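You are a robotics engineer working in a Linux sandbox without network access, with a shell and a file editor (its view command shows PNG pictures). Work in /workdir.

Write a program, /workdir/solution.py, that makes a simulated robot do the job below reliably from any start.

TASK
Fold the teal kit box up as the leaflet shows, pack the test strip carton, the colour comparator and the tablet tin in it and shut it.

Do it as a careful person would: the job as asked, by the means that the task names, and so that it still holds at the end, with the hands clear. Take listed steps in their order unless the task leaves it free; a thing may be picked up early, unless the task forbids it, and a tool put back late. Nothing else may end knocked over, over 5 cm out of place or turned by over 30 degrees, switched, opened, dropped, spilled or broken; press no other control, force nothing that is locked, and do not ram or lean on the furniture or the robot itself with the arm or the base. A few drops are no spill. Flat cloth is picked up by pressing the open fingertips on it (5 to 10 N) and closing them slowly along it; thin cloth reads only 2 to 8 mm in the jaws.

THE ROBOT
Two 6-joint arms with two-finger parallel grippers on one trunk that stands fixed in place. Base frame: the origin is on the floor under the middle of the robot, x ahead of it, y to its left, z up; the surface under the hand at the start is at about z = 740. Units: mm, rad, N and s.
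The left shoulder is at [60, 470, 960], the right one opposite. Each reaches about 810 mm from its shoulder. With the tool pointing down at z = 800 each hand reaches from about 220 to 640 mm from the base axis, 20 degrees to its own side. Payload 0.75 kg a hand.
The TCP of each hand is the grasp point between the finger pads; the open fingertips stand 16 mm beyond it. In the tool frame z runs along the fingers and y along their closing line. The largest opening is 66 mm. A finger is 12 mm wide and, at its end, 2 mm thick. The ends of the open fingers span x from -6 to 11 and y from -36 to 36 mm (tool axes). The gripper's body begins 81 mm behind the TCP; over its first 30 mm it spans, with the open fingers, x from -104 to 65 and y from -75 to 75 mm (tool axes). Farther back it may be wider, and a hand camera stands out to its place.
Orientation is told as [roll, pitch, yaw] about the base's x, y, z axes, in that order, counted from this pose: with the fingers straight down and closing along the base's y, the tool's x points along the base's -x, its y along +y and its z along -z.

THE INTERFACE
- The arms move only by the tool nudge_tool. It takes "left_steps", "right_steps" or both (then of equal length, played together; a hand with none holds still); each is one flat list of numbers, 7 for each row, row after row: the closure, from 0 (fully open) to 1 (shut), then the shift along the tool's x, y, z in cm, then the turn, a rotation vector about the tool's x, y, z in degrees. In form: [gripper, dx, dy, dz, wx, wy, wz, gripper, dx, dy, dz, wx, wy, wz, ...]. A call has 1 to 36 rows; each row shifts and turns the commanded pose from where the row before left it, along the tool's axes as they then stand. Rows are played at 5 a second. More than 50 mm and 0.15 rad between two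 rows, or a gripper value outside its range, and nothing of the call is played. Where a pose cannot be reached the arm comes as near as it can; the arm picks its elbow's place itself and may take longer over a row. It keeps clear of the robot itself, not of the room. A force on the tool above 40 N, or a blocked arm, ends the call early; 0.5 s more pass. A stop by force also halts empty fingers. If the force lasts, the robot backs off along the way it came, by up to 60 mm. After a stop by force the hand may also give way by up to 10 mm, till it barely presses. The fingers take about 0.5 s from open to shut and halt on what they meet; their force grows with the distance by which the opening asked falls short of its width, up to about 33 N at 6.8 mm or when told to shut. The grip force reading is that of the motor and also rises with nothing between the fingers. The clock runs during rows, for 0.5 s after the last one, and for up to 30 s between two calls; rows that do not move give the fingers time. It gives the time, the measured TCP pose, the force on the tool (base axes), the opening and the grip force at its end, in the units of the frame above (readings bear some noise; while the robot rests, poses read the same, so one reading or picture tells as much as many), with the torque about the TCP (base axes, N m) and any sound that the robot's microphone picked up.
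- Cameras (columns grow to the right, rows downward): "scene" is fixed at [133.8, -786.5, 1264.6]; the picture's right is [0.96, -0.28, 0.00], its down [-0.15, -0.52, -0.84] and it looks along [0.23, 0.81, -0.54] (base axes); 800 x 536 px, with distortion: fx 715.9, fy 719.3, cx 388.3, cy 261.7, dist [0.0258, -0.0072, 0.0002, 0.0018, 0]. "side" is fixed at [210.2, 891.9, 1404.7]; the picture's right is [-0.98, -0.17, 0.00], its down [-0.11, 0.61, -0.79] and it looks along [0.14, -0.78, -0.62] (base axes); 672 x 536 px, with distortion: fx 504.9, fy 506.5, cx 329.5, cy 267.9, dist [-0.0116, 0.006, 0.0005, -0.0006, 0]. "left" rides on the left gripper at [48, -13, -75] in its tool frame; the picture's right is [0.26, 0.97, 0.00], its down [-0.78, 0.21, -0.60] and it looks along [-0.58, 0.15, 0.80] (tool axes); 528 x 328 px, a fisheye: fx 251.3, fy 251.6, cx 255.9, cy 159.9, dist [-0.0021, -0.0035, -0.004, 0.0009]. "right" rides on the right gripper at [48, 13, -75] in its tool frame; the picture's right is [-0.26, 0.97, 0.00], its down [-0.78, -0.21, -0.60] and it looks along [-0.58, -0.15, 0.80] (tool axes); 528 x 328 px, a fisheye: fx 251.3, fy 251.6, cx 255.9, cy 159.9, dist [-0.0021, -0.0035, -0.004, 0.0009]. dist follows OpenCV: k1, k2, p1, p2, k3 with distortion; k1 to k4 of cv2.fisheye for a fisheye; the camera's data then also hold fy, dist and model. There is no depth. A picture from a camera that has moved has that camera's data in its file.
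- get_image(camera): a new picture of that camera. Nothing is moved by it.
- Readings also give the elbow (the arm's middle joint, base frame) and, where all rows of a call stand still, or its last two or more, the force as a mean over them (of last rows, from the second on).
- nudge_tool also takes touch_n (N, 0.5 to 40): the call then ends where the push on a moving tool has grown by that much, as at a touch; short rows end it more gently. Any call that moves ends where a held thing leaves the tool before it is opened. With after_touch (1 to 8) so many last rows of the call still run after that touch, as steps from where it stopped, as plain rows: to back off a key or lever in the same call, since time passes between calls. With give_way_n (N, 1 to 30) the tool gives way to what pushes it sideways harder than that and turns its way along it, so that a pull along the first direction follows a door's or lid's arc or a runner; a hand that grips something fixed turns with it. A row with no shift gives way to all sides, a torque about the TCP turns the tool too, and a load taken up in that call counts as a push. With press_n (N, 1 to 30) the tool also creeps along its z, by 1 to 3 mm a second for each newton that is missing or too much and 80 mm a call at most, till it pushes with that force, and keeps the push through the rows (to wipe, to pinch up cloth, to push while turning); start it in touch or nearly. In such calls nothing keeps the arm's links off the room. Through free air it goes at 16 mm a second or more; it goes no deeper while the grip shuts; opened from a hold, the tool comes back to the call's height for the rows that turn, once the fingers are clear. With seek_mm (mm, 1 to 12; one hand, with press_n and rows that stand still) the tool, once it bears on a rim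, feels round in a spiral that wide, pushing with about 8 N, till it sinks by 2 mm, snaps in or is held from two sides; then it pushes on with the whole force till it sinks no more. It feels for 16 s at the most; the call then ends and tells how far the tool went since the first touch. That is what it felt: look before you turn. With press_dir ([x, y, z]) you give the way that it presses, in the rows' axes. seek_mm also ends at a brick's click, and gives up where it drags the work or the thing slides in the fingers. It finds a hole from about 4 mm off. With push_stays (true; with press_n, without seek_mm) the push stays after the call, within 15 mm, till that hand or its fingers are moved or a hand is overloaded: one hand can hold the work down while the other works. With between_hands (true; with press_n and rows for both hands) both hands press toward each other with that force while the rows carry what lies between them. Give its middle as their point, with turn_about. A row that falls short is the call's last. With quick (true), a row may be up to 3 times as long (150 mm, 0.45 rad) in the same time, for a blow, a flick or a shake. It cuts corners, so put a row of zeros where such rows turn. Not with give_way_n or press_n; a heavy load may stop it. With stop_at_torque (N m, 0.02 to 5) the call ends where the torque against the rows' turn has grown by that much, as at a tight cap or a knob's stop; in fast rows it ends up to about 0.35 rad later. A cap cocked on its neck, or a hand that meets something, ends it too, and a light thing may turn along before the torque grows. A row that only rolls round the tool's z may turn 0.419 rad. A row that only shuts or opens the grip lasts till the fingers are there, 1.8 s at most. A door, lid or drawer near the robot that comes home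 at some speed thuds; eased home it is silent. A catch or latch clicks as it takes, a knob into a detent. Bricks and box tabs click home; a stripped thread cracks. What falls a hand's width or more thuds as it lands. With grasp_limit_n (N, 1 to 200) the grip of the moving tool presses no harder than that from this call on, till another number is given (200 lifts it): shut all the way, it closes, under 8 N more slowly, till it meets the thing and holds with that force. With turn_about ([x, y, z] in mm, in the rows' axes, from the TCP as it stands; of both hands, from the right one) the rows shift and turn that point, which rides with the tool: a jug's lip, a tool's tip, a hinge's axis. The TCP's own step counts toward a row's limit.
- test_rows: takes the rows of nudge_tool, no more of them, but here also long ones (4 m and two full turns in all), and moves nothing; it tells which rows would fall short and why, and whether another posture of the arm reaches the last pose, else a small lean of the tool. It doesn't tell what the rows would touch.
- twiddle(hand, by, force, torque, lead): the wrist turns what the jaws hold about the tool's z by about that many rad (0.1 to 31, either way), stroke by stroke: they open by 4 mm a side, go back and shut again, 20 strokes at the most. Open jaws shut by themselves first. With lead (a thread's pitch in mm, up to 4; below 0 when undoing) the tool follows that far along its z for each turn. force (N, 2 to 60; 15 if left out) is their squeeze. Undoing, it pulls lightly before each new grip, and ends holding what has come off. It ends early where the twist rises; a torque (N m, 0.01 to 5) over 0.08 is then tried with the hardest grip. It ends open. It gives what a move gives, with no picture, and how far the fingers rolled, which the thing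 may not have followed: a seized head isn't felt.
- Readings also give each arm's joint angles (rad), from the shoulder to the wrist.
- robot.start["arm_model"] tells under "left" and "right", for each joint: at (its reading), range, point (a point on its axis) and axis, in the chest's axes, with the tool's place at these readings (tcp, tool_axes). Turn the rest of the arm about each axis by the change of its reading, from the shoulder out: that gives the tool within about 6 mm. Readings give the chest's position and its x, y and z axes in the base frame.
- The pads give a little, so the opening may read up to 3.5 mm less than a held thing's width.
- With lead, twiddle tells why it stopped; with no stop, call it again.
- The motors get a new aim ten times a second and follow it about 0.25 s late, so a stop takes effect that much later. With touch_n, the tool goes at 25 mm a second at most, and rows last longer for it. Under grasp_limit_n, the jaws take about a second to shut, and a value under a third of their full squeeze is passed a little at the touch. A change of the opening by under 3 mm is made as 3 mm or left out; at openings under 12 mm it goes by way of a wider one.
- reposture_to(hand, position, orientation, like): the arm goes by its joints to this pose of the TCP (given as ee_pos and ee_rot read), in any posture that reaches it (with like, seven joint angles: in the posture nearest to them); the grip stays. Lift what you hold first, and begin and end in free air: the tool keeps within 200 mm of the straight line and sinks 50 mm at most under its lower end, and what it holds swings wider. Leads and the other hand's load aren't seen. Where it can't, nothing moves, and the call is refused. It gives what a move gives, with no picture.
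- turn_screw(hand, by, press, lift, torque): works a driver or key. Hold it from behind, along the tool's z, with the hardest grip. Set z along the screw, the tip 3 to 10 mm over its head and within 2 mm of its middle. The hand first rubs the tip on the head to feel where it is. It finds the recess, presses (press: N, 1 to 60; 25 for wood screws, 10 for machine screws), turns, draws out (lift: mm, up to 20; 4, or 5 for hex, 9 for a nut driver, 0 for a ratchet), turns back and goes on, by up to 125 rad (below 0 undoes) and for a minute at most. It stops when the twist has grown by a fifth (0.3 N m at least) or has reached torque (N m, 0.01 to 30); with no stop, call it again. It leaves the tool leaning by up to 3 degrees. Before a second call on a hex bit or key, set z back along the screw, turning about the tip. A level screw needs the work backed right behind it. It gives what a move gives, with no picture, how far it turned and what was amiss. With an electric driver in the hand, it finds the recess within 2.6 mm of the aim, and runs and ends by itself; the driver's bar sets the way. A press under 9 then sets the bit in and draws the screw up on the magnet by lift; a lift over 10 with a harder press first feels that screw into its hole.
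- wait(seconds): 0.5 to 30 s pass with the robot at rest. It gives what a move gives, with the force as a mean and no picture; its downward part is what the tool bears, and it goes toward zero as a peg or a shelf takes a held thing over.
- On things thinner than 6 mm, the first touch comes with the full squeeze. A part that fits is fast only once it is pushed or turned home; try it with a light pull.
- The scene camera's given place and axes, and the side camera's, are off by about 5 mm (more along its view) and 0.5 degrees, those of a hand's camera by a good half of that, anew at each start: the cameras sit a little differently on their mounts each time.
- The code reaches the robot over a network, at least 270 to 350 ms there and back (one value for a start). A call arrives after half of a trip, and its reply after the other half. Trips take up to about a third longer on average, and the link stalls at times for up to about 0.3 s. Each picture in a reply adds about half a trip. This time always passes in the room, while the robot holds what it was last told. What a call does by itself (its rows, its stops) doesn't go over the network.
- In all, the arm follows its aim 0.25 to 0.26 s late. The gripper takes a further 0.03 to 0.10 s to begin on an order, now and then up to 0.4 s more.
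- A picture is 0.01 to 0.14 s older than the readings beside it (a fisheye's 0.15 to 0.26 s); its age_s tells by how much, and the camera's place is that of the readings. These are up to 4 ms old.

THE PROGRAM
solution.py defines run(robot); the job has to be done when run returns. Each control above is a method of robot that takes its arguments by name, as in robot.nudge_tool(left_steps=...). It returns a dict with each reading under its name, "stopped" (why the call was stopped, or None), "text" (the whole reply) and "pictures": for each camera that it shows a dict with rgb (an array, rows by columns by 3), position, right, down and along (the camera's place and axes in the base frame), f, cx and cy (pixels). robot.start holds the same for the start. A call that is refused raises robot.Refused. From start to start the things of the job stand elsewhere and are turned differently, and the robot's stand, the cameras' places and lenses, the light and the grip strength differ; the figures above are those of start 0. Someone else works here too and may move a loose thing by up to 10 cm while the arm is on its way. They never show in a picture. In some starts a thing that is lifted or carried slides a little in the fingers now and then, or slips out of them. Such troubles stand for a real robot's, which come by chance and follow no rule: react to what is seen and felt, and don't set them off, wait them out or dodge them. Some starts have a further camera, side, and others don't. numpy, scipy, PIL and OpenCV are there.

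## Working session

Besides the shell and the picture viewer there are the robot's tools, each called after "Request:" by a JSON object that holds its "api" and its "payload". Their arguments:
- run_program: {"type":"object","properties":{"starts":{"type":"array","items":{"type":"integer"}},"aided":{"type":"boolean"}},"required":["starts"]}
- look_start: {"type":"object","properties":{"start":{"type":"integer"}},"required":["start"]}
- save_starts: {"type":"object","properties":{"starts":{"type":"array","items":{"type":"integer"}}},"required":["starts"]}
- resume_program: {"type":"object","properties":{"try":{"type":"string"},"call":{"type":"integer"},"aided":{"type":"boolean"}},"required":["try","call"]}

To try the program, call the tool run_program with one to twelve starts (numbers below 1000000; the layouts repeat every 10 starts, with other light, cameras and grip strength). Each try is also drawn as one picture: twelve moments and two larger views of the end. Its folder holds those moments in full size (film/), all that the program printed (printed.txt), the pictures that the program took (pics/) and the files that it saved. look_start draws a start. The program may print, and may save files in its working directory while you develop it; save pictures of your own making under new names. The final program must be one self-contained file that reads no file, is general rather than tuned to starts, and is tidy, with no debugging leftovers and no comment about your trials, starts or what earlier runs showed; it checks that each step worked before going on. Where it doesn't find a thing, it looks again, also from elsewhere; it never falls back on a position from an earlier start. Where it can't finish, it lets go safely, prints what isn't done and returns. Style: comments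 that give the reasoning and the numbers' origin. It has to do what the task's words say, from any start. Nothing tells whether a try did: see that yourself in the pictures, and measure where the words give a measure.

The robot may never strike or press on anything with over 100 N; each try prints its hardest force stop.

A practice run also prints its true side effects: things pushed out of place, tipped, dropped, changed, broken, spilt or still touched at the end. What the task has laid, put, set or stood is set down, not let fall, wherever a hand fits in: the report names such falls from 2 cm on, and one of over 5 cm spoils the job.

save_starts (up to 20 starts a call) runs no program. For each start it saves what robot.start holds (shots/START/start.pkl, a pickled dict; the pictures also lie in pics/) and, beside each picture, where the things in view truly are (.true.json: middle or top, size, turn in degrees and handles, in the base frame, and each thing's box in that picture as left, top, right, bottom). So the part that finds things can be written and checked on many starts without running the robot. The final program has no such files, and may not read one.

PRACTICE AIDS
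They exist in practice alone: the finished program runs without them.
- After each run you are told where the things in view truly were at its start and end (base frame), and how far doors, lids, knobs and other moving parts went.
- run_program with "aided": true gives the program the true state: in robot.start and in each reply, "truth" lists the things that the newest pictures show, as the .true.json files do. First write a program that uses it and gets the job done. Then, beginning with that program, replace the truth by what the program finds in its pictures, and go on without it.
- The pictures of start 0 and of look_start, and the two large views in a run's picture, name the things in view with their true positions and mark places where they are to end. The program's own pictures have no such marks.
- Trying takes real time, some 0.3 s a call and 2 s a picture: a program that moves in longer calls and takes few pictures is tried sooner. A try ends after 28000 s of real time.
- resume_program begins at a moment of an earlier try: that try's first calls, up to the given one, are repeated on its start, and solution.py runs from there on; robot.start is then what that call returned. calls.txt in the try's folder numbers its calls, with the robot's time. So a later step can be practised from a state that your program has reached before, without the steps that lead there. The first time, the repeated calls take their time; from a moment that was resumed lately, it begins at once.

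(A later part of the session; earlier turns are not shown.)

```bash
cd /workdir; ls; wc -l src/*.py; cat build.sh; cat src/p6*.py
```

```text
build.sh
cal.py
cal2.py
design.py
dev
dry.py
ed.py
l.sh
log.txt
off.py
pics
runs
s.py
sh.py
shots
solution.py
src
start0
sv.py
t1.py
t2.py
util.py
v
  292 src/p1_arms.py
  324 src/p2_sight.py
  175 src/p3_things.py
   94 src/p4_job.py
  410 src/p5_folds.py
  193 src/p6_items.py
  139 src/p7_main.py
 1627 total
cd /workdir; cat src/p*.py > dev/kit.py


# Where each item goes in the box, with its long side across the box. That leaves room for the
# fingers between the items and the walls, and for the wings and the flap along the walls.
SLOTS = {CARTON: (35, -26), COMPARATOR: (35, 33), TIN: (-54, 0)}
WHOLE_TABLE = (200, 700, -640, 680)
FAR = 530       # beyond this x an upright hand may come near the leaflet, or out of reach


def footprint(name, pose):
    """Points on the outline of an item."""
    around = np.arange(45, 405, 15)
    outline = np.c_[cos(around), sin(around), 0 * around]
    return (outline if name == TIN else np.sign(outline[::6])) * SIZE[name] / 2 @ turn(pose[2] * Z).T + [pose[0], pose[1], TABLE]


class Packer(Folder):
    """Moves the three items."""

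    def look_inside(self):
        """Two pictures of the box's whole floor; from the perches, the fingers hide it."""
        self.move({'left': self.perch('left', 380, 330).but(swing=True)})
        views, axes = [], self.box.axes @ DOWN
        for point in (self.box.at(-50, -25, 155), self.box.at(-60, 0, 125)):
            views += self.look_from({'right': Aim(point, upright('right', point, axes) @ axes, OPEN)})
        return views

    def search_items(self, names):
        """Each hand looks over its end of the table, in bands that overlap by half."""
        views = self.overview()
        for x, y in ((450, 230), (350, 305), (450, 380), (350, 455), (450, 530)):
            views += self.look_from({hand: self.perch(hand, x, y * side) for hand, side in SIDE.items()})
        if self.stands():
            views += self.look_inside()
        for name in names:
            self.items[name] = find_item(name, views, WHOLE_TABLE)

    def grips(self, hand, name, pose, goal):
        """The aims at which the hand takes an item across its width, and sets it down at the goal."""
        def easier(aim, other):
            return min(aim, other, key=lambda aim: abs(aim.joints(hand)[5]))

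        here, there = np.r_[pose[:2], self.floor(pose) + 4], np.r_[goal[:2], self.floor(goal) + 4]
        yaw = goal[2] if name == TIN else pose[2]
        take = Aim(here, turn(Z * yaw) @ DOWN, OPEN)
        take = easier(take, take.flipped())
        # The gripper's housing stands out by 104 mm along the tool's -x. Leaning takes it back from the leaflet.
        if here[0] > FAR and take.axes[:, 0] @ unit([700, 50, here[2]] - here) < -.2:
            take.axes = take.axes @ turn(Y * np.radians(-20))
        take.axes = upright(hand, here + Z * 30, take.axes) @ take.axes
        put = easier(*(Aim(there, turn(Z * (goal[2] - yaw + flip)) @ take.axes, 0) for flip in (0, np.pi)))
        put.axes = upright(hand, there, put.axes) @ put.axes
        return take, put

    def floor(self, pose):
        x, y, _ = self.in_box_frame(np.r_[pose[:2], TABLE])
        return TABLE + 2 * HALF_CARD * (abs(x) < BASE_X and abs(y) < BASE_Y)

    def close_look(self, hand, name, pose, grip):
        """Two pictures with the fingertips 100 mm over an item, so that glare spoils one of them at most."""
        hover = grip.but(grip.axes[:, 0] * 12, back=115, width=OPEN)
        aside = grip.axes[:, 1] * np.sign(grip.axes[:, 1] @ (shoulder(hand) - grip.tip)) * 70
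        views = self.look_from({hand: hover.but(aside + Z * 25)}) + self.look_from({hand: hover})
        return find_item(name, views, (pose[0] - 60, pose[0] + 60, pose[1] - 60, pose[1] + 60), self.floor(pose))

    def move_item(self, name, goal):
        """Takes an item to the goal. If that goes wrong while it is held, it is taken back rather than let fall."""
        hand, pose = self.close_in(name, goal)
        take, put = self.grips(hand, name, pose, goal)
        way = self.way(take.but(width=0), put)
        self.pick_up(hand, name, pose, take)
        try:
            self.move({hand: [take.but(Z * 10, width=0, step=8), *way]}, 20, trim=True)
            self.check_unmoved()
            self.set_down(name, put)
        except Setback:
            if self.carrying and self.has_grip(name):
                reached = np.argmin([np.linalg.norm((aim.tip - self.here(hand).tip)[:2]) for aim in way])
                self.move({hand: way[reached::-1]}, 20, trim=True)
                self.set_down(name, take.but(width=0))
            raise
        self.items[name] = self.close_look(hand, name, goal, put)
        self.move({hand: self.here(hand).but(Z * 110 + unit(shoulder(hand) - put.tip) * 40)})

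    def close_in(self, name, goal):
        """Brings the nearer hand over an item, and follows the item until two looks agree. Gives the hand and the pose."""
        pose, self.items[name] = self.items[name], None
        hand, other = ('left', 'right') if pose[1] > self.box.pose[1] + 40 else ('right', 'left')
        self.move({hand: self.perch(hand, 400, np.clip(pose[1], -540, 540)).but(swing=True),
                   other: self.perch(other, 380, 330 * SIDE[other]).but(swing=True)})
        for _ in range(4):
            before, pose = pose, self.close_look(hand, name, pose, self.grips(hand, name, pose, goal)[0])
            if pose is None:
                raise Setback(f'the {name} is no longer where it was')
            if np.linalg.norm((pose - before)[:2]) < 5 and abs(wrap(pose[2] - before[2], np.pi)) < .1:
                break
        return hand, pose

    def pick_up(self, hand, name, pose, take):
        self.move({hand: [take.but(back=30)] * 3}, 15, trim=True)
        # The tin's rim is faint in the hand's shadow.
        if likeness(name, self.view(hand), pose, self.floor(pose)) < (.1 if name == TIN else .5):
            raise Setback(f'the {name} has been moved')
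        self.move({hand: take}, 8, trim=True)
        # 15 N holds the items, which weigh under 1 N, and does not crush the carton.
        self.move({hand: [take.but(width=0)] * 7}, grasp_limit_n=15)
        self.carrying = hand
        if not self.has_grip(name):
            raise Setback(f'the {name} is not between the fingers')

    def has_grip(self, name):
        """The pads give, so the opening reads up to 3.5 mm less than the item's width."""
        return -7 < self.width(self.carrying) - SIZE[name][1] < 4

    def set_down(self, name, put):
        hand = self.carrying
        if not self.has_grip(name):
            raise Setback(f'the {name} has slipped out')
        self.move({hand: put.but(Z * 8)}, 10, trim=True)
        self.move({hand: [put, put.but(force=-3 * Z), put.but(force=-3 * Z)]}, 4)
        self.carrying = None
        loose = put.but(width=min(OPEN, SIZE[name][1] + 12))
        self.move({hand: [put, loose, loose, loose, loose.but(back=30), loose.but(back=80, step=25)]}, 8, grasp_limit_n=200)

    def way(self, take, put):
        """The aims that lead from one place to the other: 35 mm up, which clears the other items, or 20 mm over the card."""
        card = self.box.place(EDGE_POINTS[:, 0].astype(int), EDGE_POINTS[:, 2:5])

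        def route(*corners):
            line = np.concatenate([corners[:1], *(np.linspace(a, b, 2 + int(np.linalg.norm(b - a) / 20))[1:]
                                                  for a, b in zip(corners, corners[1:]))])
            heights = [card[np.linalg.norm((card - point)[:, :2], axis=1) < 70, 2].max(initial=TABLE + 15) + 20 - TABLE
                       for point in line]
            # Rising all the way up to the highest point and sinking after it keeps the way smooth.
            return line + np.outer(np.minimum(np.maximum.accumulate(heights), np.maximum.accumulate(heights[::-1])[::-1]), Z)

        turning, beside_lid = np.r_[min(take.tip[0], 440), take.tip[1:]], self.box.at(-150, 60, 4)
        points = min(route(turning, put.tip), route(turning, beside_lid, put.tip), key=lambda line: 10 * line[:, 2].max() + len(line))
        # The item is turned while the hand moves in from the leaflet, joint by joint, which cannot wind the wrist up.
        return [take.but(points[0] - turning, swing=True), *(put.but(tip=point, swing=not k) for k, point in enumerate(points))]

    def in_the_way(self, name):
        """The blank and the hands that fold it need y from -250 to 390. A far item is fetched too, to be packed upright."""
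        pose = self.items[name]
        corners = footprint(name, pose)
        return pose[0] > FAR or (corners[:, 1].max() > -250 and corners[:, 1].min() < 390)

    def set_aside(self, name):
        pose = self.items[name]
        others = [other[:2] for key, other in self.items.items() if key != name and other is not None]
        rows = (450,) if pose[1] > self.box.pose[1] + 40 else (-320, -420)
        spots = [np.array(spot) for spot in itertools.product(range(330, 511, 20), rows)]
        self.move_item(name, np.r_[min(spots, key=lambda spot: np.linalg.norm(spot - pose[:2]) + sum(
            20 * max(0, 115 - np.linalg.norm(spot - other)) for other in others)), 0])

    def in_box_frame(self, points):
        return (points - self.box.origin) @ self.box.axes

    def is_inside(self, name):
        """It lies in the box, and leaves the wings and the flap their way down along the walls."""
        if self.items[name] is None:
            return False
        outline = self.in_box_frame(footprint(name, self.items[name]))[:, :2]
        return (outline > (-92, -64)).all() and (outline < (92, 73)).all()

    def is_packed(self, name):
        """It also keeps to its slot, within the room that is left for the fingers beside the next item."""
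        outline = self.in_box_frame(footprint(name, self.items[name]))[:, :2]
        return self.is_inside(name) and (np.abs(outline - SLOTS[name]) < np.divide(SIZE[name][:2], 2) + 10 + 2 * self.tries).all()

    def pack(self, name):
        """An item that has come to lie in the box is taken up again if the fingers fit in beside it, and else dragged."""
        pose, goal = self.items[name], np.r_[self.box.at(*SLOTS[name], 0)[:2], self.box.pose[2]]
        across = turn(Z * (goal[2] if name == TIN else pose[2])) @ Y
        # Level with the walls' top, the back of an open finger is 50 mm from the middle.
        fingers = self.in_box_frame(np.r_[pose[:2], TABLE] + np.outer((-50, 50), across))
        if self.floor(pose) > TABLE and (np.abs(fingers[:, :2]) > (88, 74)).any():
            self.drag(name, goal)
        else:
            self.move_item(name, goal)

    def drag(self, name, goal):
        """Two fingertips press lightly on an item and draw it toward the goal."""
        hand, pose = self.close_in(name, goal)
        twist = wrap(goal[2] - pose[2], np.pi) * (name != TIN)
        first, last = (Aim(np.r_[place[:2], self.floor(place) + SIZE[name][2]], turn(Z * (goal[2] + yaw)) @ DOWN, 20)
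                       for place, yaw in ((pose, -twist), (goal, 0)))
        for aim in first, last:
            aim.axes = upright(hand, aim.tip + Z * 40, aim.axes) @ aim.axes
        self.move({hand: first.but(Z * 40)}, 15, trim=True)
        self.move({hand: [first, first.but(force=-5 * Z), last.but(force=-5 * Z), last, last.but(Z * 80, step=25)]}, 4)
        self.items[name] = self.close_look(hand, name, goal, last)
        self.move({hand: self.here(hand).but(Z * 110 + unit(shoulder(hand) - last.tip) * 40)})
```

```bash
cd /workdir; cat src/p7*.py; cat src/p1*.py
```

```text
# At this x, y and yaw both arms reach every fold, and their grippers clear the robot's stand.
WORK_POSE = (365, -2, -5)
# Turned so, the box can be reached from both sides without lifting an item over the raised lid.
PACKING_POSE = (360, -5, -45)
# The angles that the creases spring back to, at 0.6 of those at which they were held.
PRISED, RAISED, CREASED, UNROLLED = (dict(zip(STRIP, angles))
                                     for angles in ((1, 7, 8), (37, 10, 10), (22, 62, 10), (52, 50, 62)))
LOCKED = {'near side': 89, 'far side': 89, 'front wall': 90, 'wall top': 84, 'inner wall': 96}
LID_OPEN = {'back wall': 39, 'lid': 0}


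class Job(Packer):
    """The steps in the leaflet's order, each made until the pictures show that it has worked."""

    def step(self, what, done, make, *outcomes, before=None, most=5):
        """Makes a step until it is done. After each try, the box is measured for the outcomes that it may have had."""
        self.tries = 0
        for tries in itertools.count():
            if done():
                return
            if tries == most:
                raise Unfinished(f'could not {what}')
            if before:
                before()
            self.tries = tries
            try:
                make()
                self.release()
            except Setback:
                self.let_go()
            self.survey(*outcomes)

    def let_go(self):
        """Opens each hand a little, draws it back along its fingers and lifts it."""
        self.holding, self.carrying = {}, None
        for hand in SIDE:
            loose = self.here(hand).but(width=min(OPEN, self.width(hand) + 20))
            if loose.tip[2] < TABLE + 220:
                try:
                    self.move({hand: [loose] * 3 + [loose.but(back=70), loose.but(Z * 60, back=70)]}, 12, grasp_limit_n=200)
                except Setback:
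                    pass

    def item_step(self, what, name, done, make, *outcomes, before=None):
        def look_and_make():
            if self.items.get(name) is None:
                self.search_items([name])
            if self.items[name] is not None and not done(name):
                make(name)

        self.step(f'{what} the {name}', lambda: self.items.get(name) is not None and done(name), look_and_make, *outcomes,
                  before=before, most=7)

    def place_step(self, *pose, slack=1):
        """The second and later tries are allowed more slack, since the box need only be within reach."""
        make = self.shift_box if self.stands() else self.slide_blank
        self.step('bring the box within reach', lambda: self.lies_at(*pose, slack + self.tries / 2), lambda: make(*pose),
                  most=7)

    def box_step(self, what, done, make, *outcomes, pose=WORK_POSE, slack=2, most=5):
        self.step(what, done, make, *outcomes, before=lambda: self.place_step(*pose, slack=slack), most=most)

    def fold_step(self, name, least, make, outcome, **options):
        self.box_step(f'fold the {name}', lambda: self.box.angles[name] > least - self.tries, lambda: make(name), outcome,
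                      **options)

    def clear_table(self):
        self.search_items(SIZE)
        for name in SIZE:
            self.item_step('set aside', name, lambda name: not self.in_the_way(name), self.set_aside)

    def fold_sides(self):
        # The near side needs table under the finger, and room for the wrist before the robot's stand.
        # The far side needs the right arm well bent.
        farther, nearer = (max(412, (self.table_edge or 265) + 177), -2, -8), (340, -25, -8)
        for name, pose in (('near side', farther), ('far side', nearer)):
            self.fold_step(name, 11, self.prise_side, {name: 22}, pose=pose, slack=1)
            self.fold_step(name, 70, self.fold_side, {name: 80}, pose=pose)

    def fold_ears(self):
        for name in ('far front ear', 'near front ear', 'far back ear', 'near back ear'):
            self.fold_step(name, 75, self.fold_ear, {name: 90}, slack=1.5)

    def fold_front(self):
        self.box_step('lift the front wall', lambda: self.strip_end() > 10 - self.tries, self.prise_strip, PRISED, slack=1.5)
        self.box_step('raise the front wall', lambda: self.box.angles['front wall'] > 25, self.raise_strip, RAISED)
        self.box_step('crease the front wall', lambda: self.creased and self.bend() > 45, self.crease_strip, CREASED)
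        self.box_step('lock the front wall', lambda: self.stands() and self.pressed and self.clicks >= 2,
                      lambda: self.press_tabs() if self.stands() else self.roll_strip(), LOCKED, UNROLLED, most=9)
        self.box = self.box.folded(LOCKED)

    def fold_wings(self):
        for name in ('near wing', 'far wing'):
            self.fold_step(name, 84, self.fold_wing, {'back wall': self.box.angles['back wall'], 'lid': self.box.angles['lid'], name: 88})

    def fold_lid(self):
        self.box_step('raise the back wall', lambda: self.box.angles['back wall'] > 30, self.raise_back_wall, LID_OPEN, slack=1)
        self.fold_wings()
        self.fold_step('flap', 50, self.fold_flap, LID_OPEN | {'flap': 65})

    def pack_items(self):
        self.place_step(*PACKING_POSE, slack=1.5)
        for _ in range(3):
            for name in SLOTS:
                self.item_step('pack', name, self.is_packed, self.pack, LID_OPEN, before=lambda: self.place_step(*PACKING_POSE, slack=5))
            # A later item, or the hand that brought it, may have shifted an earlier one.
            views, (x, y, _) = self.look_inside(), self.box.pose
            for name in SLOTS:
                self.items[name] = find_item(name, views, (x - 120, x + 120, y - 110, y + 110), TABLE + 2 * HALF_CARD)
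            if all(map(self.is_inside, SLOTS)):
                return
        raise Unfinished('could not pack the items')

    def shut(self):
        def lowered():      # the pictures tell the sum of these two angles better than either
            return self.box.angles['back wall'] + self.box.angles['lid']

        def prepare():
            if lowered() < 160:
                self.fold_lid()
            self.place_step(*WORK_POSE)

        tucked = {'near wing': 88, 'far wing': 88, 'flap': 88}
        self.step('shut the lid', lambda: lowered() > 175 and self.box.angles['flap'] > 45,
                  lambda: self.shut_lid() if lowered() < 160 else self.press_lid(),
                  *({'back wall': wall, 'lid': lid} | tucked for wall, lid in ((90, 90), (42, 20), (54, 54))), before=prepare)


def run(robot):
    job = Job(robot)
    try:
        for stage in (job.calibrate, job.clear_table, job.fold_sides, job.fold_ears, job.fold_front, job.fold_lid,
                      job.pack_items, job.shut):
            stage()
    except (Setback, Unfinished, robot.Refused) as trouble:
        job.let_go()
        print(f'Not done: {trouble}.')
"""Folds the teal kit box, packs the carton, the comparator and the tin, and shuts it.

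The flat blank, whose outline is known, first serves as a chart on which the arms and the cameras
are calibrated. Every fold is then made by one hand while the other holds the box, and is checked
by fitting a hinged model of the box to new pictures. A step that has not worked is made again.

Lengths are in mm and forces in N. Joint angles and the box's yaw are in rad, all other angles in
degrees.
"""
import copy
import itertools
import re

import cv2
import numpy as np
from scipy.spatial.transform import Rotation

TABLE = 740.
X, Y, Z = np.eye(3)
SIDE = {'left': 1, 'right': -1}


class Setback(Exception):
    """A step has gone wrong in a way that a fresh look and another try may mend."""


class Unfinished(Exception):
    """The job cannot be brought to its end."""


def sin(degrees):
    return np.sin(np.radians(degrees))


def cos(degrees):
    return np.cos(np.radians(degrees))


def unit(v):
    return np.asarray(v, float) / np.linalg.norm(v)


def turn(rotation_vector):
    return cv2.Rodrigues(np.asarray(rotation_vector, float))[0]


def turn_vector(matrix):
    return Rotation.from_matrix(matrix).as_rotvec()


def wrap(angle, period=2 * np.pi):
    return (angle + period / 2) % period - period / 2


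def tool_axes(along, closing):
    """The tool's axes as columns, from the way the fingers point and, roughly, close."""
    z = unit(along)
    y = unit(closing - z * np.dot(closing, z))
    return np.stack([np.cross(y, z), y, z], 1)


# ---------------------------------------------------------------------------------- the arms

# The links as robot.start['arm_model'] gives them. The upper arm is cranked by 60 mm in 300.
UPPER_ARM, CRANK, FOREARM, HAND = np.hypot(60, 300), np.arctan2(60, 300), 300., 200.
LOWEST = np.array([-3.054, -1.815, .035, -3.054, -1.833, -3.054])
HIGHEST = np.array([3.054, 1.222, 3.107, 3.054, 2.199, 3.054])
FINGERTIP, OPEN = 16., 66.
DOWN = tool_axes(-Z, Y)
# Each joint's stiffness (N m/rad), and how far friction leaves it behind its command (rad).
# Both follow from the gap between command and reading, with and without a load.
STIFFNESS = np.array([85., 260, 225, 36, 56, 20])
STICTION = np.array([3, 11, 10, 4, 3, 4]) * 1e-3


def shoulder(hand):
    return np.array([60., 470 * SIDE[hand], 960])


def forward(hand, q):
    """The TCP and the tool's axes at the joint angles q."""
    side = SIDE[hand]
    azimuth = turn(-side * q[0] * Z)
    forearm = azimuth @ turn((q[1] + q[2]) * Y)
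    wrist = shoulder(hand) + azimuth @ turn((q[1] + CRANK) * Y) @ Z * UPPER_ARM + forearm @ Z * FOREARM
    axes = forearm @ turn(-side * q[3] * Z) @ turn(q[4] * Y) @ turn(-side * q[5] * Z)
    return wrist + axes[:, 2] * HAND, axes


def inverse(hand, tcp, axes):
    """The joint angles for a pose, with the elbow up and the wrist bent as it is at the start."""
    side = SIDE[hand]
    w = tcp - axes[:, 2] * HAND - shoulder(hand)
    azimuth, slope = np.arctan2(w[1], w[0]), np.arctan2(np.hypot(w[0], w[1]), w[2])
    d = min(np.linalg.norm(w), UPPER_ARM + FOREARM - 1)
    upper = slope - np.arccos((UPPER_ARM ** 2 + d * d - FOREARM ** 2) / (2 * UPPER_ARM * d))
    fore = slope + np.arccos((FOREARM ** 2 + d * d - UPPER_ARM ** 2) / (2 * FOREARM * d))
    m = (turn(azimuth * Z) @ turn(fore * Y)).T @ axes
    return np.array([-side * azimuth, upper - CRANK, fore - upper + CRANK, -side * np.arctan2(m[1, 2], m[0, 2]),
                     np.arccos(np.clip(m[2, 2], -1, 1)), -side * np.arctan2(m[2, 1], -m[2, 0])])


def fingertips(hand, q):
    """The point midway between the fingertips, and the tool's axes."""
    tcp, axes = forward(hand, q)
    return tcp + axes[:, 2] * FINGERTIP, axes


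def within_reach(hand, tip, axes):
    """The arm is straight at 606 mm from shoulder to wrist; near that it cannot follow a path."""
    return np.linalg.norm(tip - axes[:, 2] * (HAND + FINGERTIP) - shoulder(hand)) < 585


def upright(hand, tip, axes=DOWN):
    """The least lean of a downward tool, as a rotation, that brings a point within reach."""
    across = unit(np.cross(tip - shoulder(hand), Z))
    for degrees in range(60):
        lean = turn(across * np.radians(degrees))
        if within_reach(hand, tip, lean @ axes):
            return lean
    raise Unfinished('a thing lies out of reach')


class Aim:
    """A pose and an opening for one hand, and the force that it is to exert there.

    The point is midway between the fingertips or, with finger = 1 or -1, the tip on that side of
    the tool's y. The hand goes there in a straight line, or joint by joint with swing.
    """

    def __init__(self, point, axes, width, force=0 * Z, finger=0, swing=False, step=None):
        self.tip = point - axes[:, 1] * finger * width / 2
        self.axes, self.width, self.force, self.swing, self.step = axes, width, force, swing, step

    def but(self, shift=0 * Z, back=0, **changes):
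        """The same aim, shifted, drawn back along the fingers or otherwise changed."""
        other = copy.copy(self)
        other.tip = self.tip + shift - self.axes[:, 2] * back
        vars(other).update(changes)
        return other

    def flipped(self):
        """The same aim with the two fingers changing places."""
        return self.but(axes=self.axes * [-1, -1, 1])

    def joints(self, hand):
        return inverse(hand, self.tip - self.axes[:, 2] * FINGERTIP, self.axes)


class Arm:
    """Turns true joint angles and a wanted force into the command that a soft arm needs."""

    def __init__(self, hand, reading):
        self.hand = hand
        self.offsets = np.zeros(6)      # true joint angles less read ones
        self.restart(reading)

    def read_pose(self, reading):
        axes = Rotation.from_euler('xyz', reading[self.hand + '_ee_rot']).as_matrix() @ DOWN
        return np.array(reading[self.hand + '_ee_pos'], float), axes

    def read_joints(self, reading):
        return inverse(self.hand, *self.read_pose(reading))

    def restart(self, reading):
        """At the start and after any stop, the robot counts rows from where the hand is."""
        self.commanded = self.read_pose(reading)
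        self.q = self.read_joints(reading) + self.offsets
        self.heading, self.bias, self.force = np.zeros(6), np.zeros(6), np.zeros(3)
        self.width = self.ordered_width = reading[self.hand + '_grip_width']

    def command(self):
        """The read joint angles to ask for: ahead by the friction, and beyond by the load's give."""
        torque = np.zeros(6)
        if self.force.any():
            tip = fingertips(self.hand, self.q)[0]
            levers = [(fingertips(self.hand, self.q + 1e-3 * e)[0] - tip) for e in np.eye(6)]
            torque = np.array(levers) @ self.force
        return self.q - self.offsets + STICTION * self.heading + torque / STIFFNESS + self.bias

    def reached(self, reading):
        return fingertips(self.hand, self.read_joints(reading) + self.offsets)[0]

    def trim(self, reading):
        """Takes what the arm falls short of its aim into a bias, so that the next move makes up for it.

        In free air that is 14 mm at the most.
        """
        if np.linalg.norm(self.reached(reading) - fingertips(self.hand, self.q)[0]) > 22:
            raise Setback(f'something is in the way of the {self.hand} hand')
        before = self.command()
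        self.q = self.read_joints(reading) + self.offsets
        self.bias = self.bias + before - self.command()

    def rows_needed(self, aim, step):
        tip, axes = fingertips(self.hand, self.q)
        step = aim.step or step
        return max(np.linalg.norm(aim.tip - tip) / step,
                   np.linalg.norm(turn_vector(axes.T @ aim.axes)) / min(.12, step / 120),
                   np.linalg.norm(aim.force - self.force) / 3,
                   np.abs(aim.joints(self.hand) - self.q).max() / .07 if aim.swing else 0)

    def plan(self, aim, count):
        """That many rows of nudge_tool, which lead to the aim."""
        q0, force0, width0 = self.q, self.force, self.width
        tip0, axes0 = fingertips(self.hand, q0)
        rows = []
        for u in np.arange(1, count + 1) / count:
            if aim.swing:
                q = q0 + u * (aim.joints(self.hand) - q0)
            else:
                axes = axes0 @ turn(u * turn_vector(axes0.T @ aim.axes))
                q = inverse(self.hand, tip0 + u * (aim.tip - tip0) - axes[:, 2] * FINGERTIP, axes)
            self.heading = np.clip(self.heading + (q - self.q) / .002, -1, 1)
            self.q = q
            self.force = force0 + u * (aim.force - force0)
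            self.width = width0 + u * (aim.width - width0)
            # The gripper garbles changes of under 3 mm, so it gets none of under 4 on the way.
            if u == 1 or min(abs(self.width - self.ordered_width), abs(aim.width - self.width)) >= 4:
                self.ordered_width = self.width
            (tcp0, was), (tcp, now) = self.commanded, forward(self.hand, self.command())
            shift, twist = was.T @ (tcp - tcp0), turn_vector(was.T @ now)
            # What would pass a row's limits, 50 mm and 0.15 rad, is left to the next row.
            share = 1 / max(1, np.linalg.norm(shift) / 49, np.linalg.norm(twist) / .147)
            self.commanded = tcp0 + was @ shift * share, was @ turn(twist * share)
            closure = np.clip(1 - self.ordered_width / OPEN, 0, 1)
            rows.append(np.r_[closure, shift * share / 10, np.degrees(twist * share)].tolist())
        return rows


class Rig:
    """The robot's two arms, moved together."""

    def __init__(self, robot):
        self.robot, self.reading = robot, robot.start
        self.arms = {hand: Arm(hand, robot.start) for hand in SIDE}
        self.holding = {}       # the aim of a hand that holds the box down
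        self.carrying = None    # the hand that has an item in it
        self.clicks = 0

    def call(self, control, **arguments):
        reply = getattr(self.robot, control)(**arguments)
        if 'left_ee_pos' in reply:
            self.reading = reply
        self.clicks += str(reply.get('heard', '')).count('click')
        return reply

    def wait(self, seconds):
        self.call('wait', seconds=seconds)

    def width(self, hand):
        return self.reading[hand + '_grip_width']

    def here(self, hand):
        """The hand's present aim, without a force."""
        arm = self.arms[hand]
        return Aim(*fingertips(hand, arm.q), arm.width)

    def trim(self, *hands):
        for hand in hands:
            self.arms[hand].trim(self.reading)

    def move(self, paths, step=30, trim=False, **options):
        """Leads each hand in paths through its aims, in step with the other, by step mm a row."""
        paths = {hand: path if isinstance(path, list) else [path] for hand, path in paths.items()}
        rows, legs = {hand: [] for hand in paths}, []
        for leg in range(max(map(len, paths.values()))):
            aims = {hand: path[min(leg, len(path) - 1)] for hand, path in paths.items()}
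            count = int(np.ceil(max(1, *(self.arms[h].rows_needed(aim, step) for h, aim in aims.items())) - 1e-6))
            legs += [leg] * count
            for hand, aim in aims.items():
                rows[hand] += self.arms[hand].plan(aim, count)
        for first in range(0, len(legs), 36):
            steps = {hand + '_steps': sum(rows[hand][first:first + 36], []) for hand in paths}
            reply = self.call('nudge_tool', **steps, **options)
            stopped = reply['stopped']
            if not stopped and not any('out of reach' in key for key in reply):
                continue
            for hand, arm in self.arms.items():
                if stopped or hand in paths:
                    arm.restart(reply)
            # Card that slides between the fingers counts as a held thing lost, and does no harm.
            row = re.search(r'row (\d+)', stopped or '')
            if not row or 'left the tool' not in stopped or self.carrying:
                raise Setback(stopped or 'a pose was out of reach')
            if self.holding and not self.holding.keys() & paths.keys():
                self.move(self.holding)
            leg = legs[min(first + int(row[1]), len(legs)) - 1]
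            rest = {hand: path[min(leg, len(path) - 1):] for hand, path in paths.items()}
            return self.move(rest, step, trim, **options)
        if trim:
            self.trim(*(hand for hand in paths if hand not in self.holding))
```

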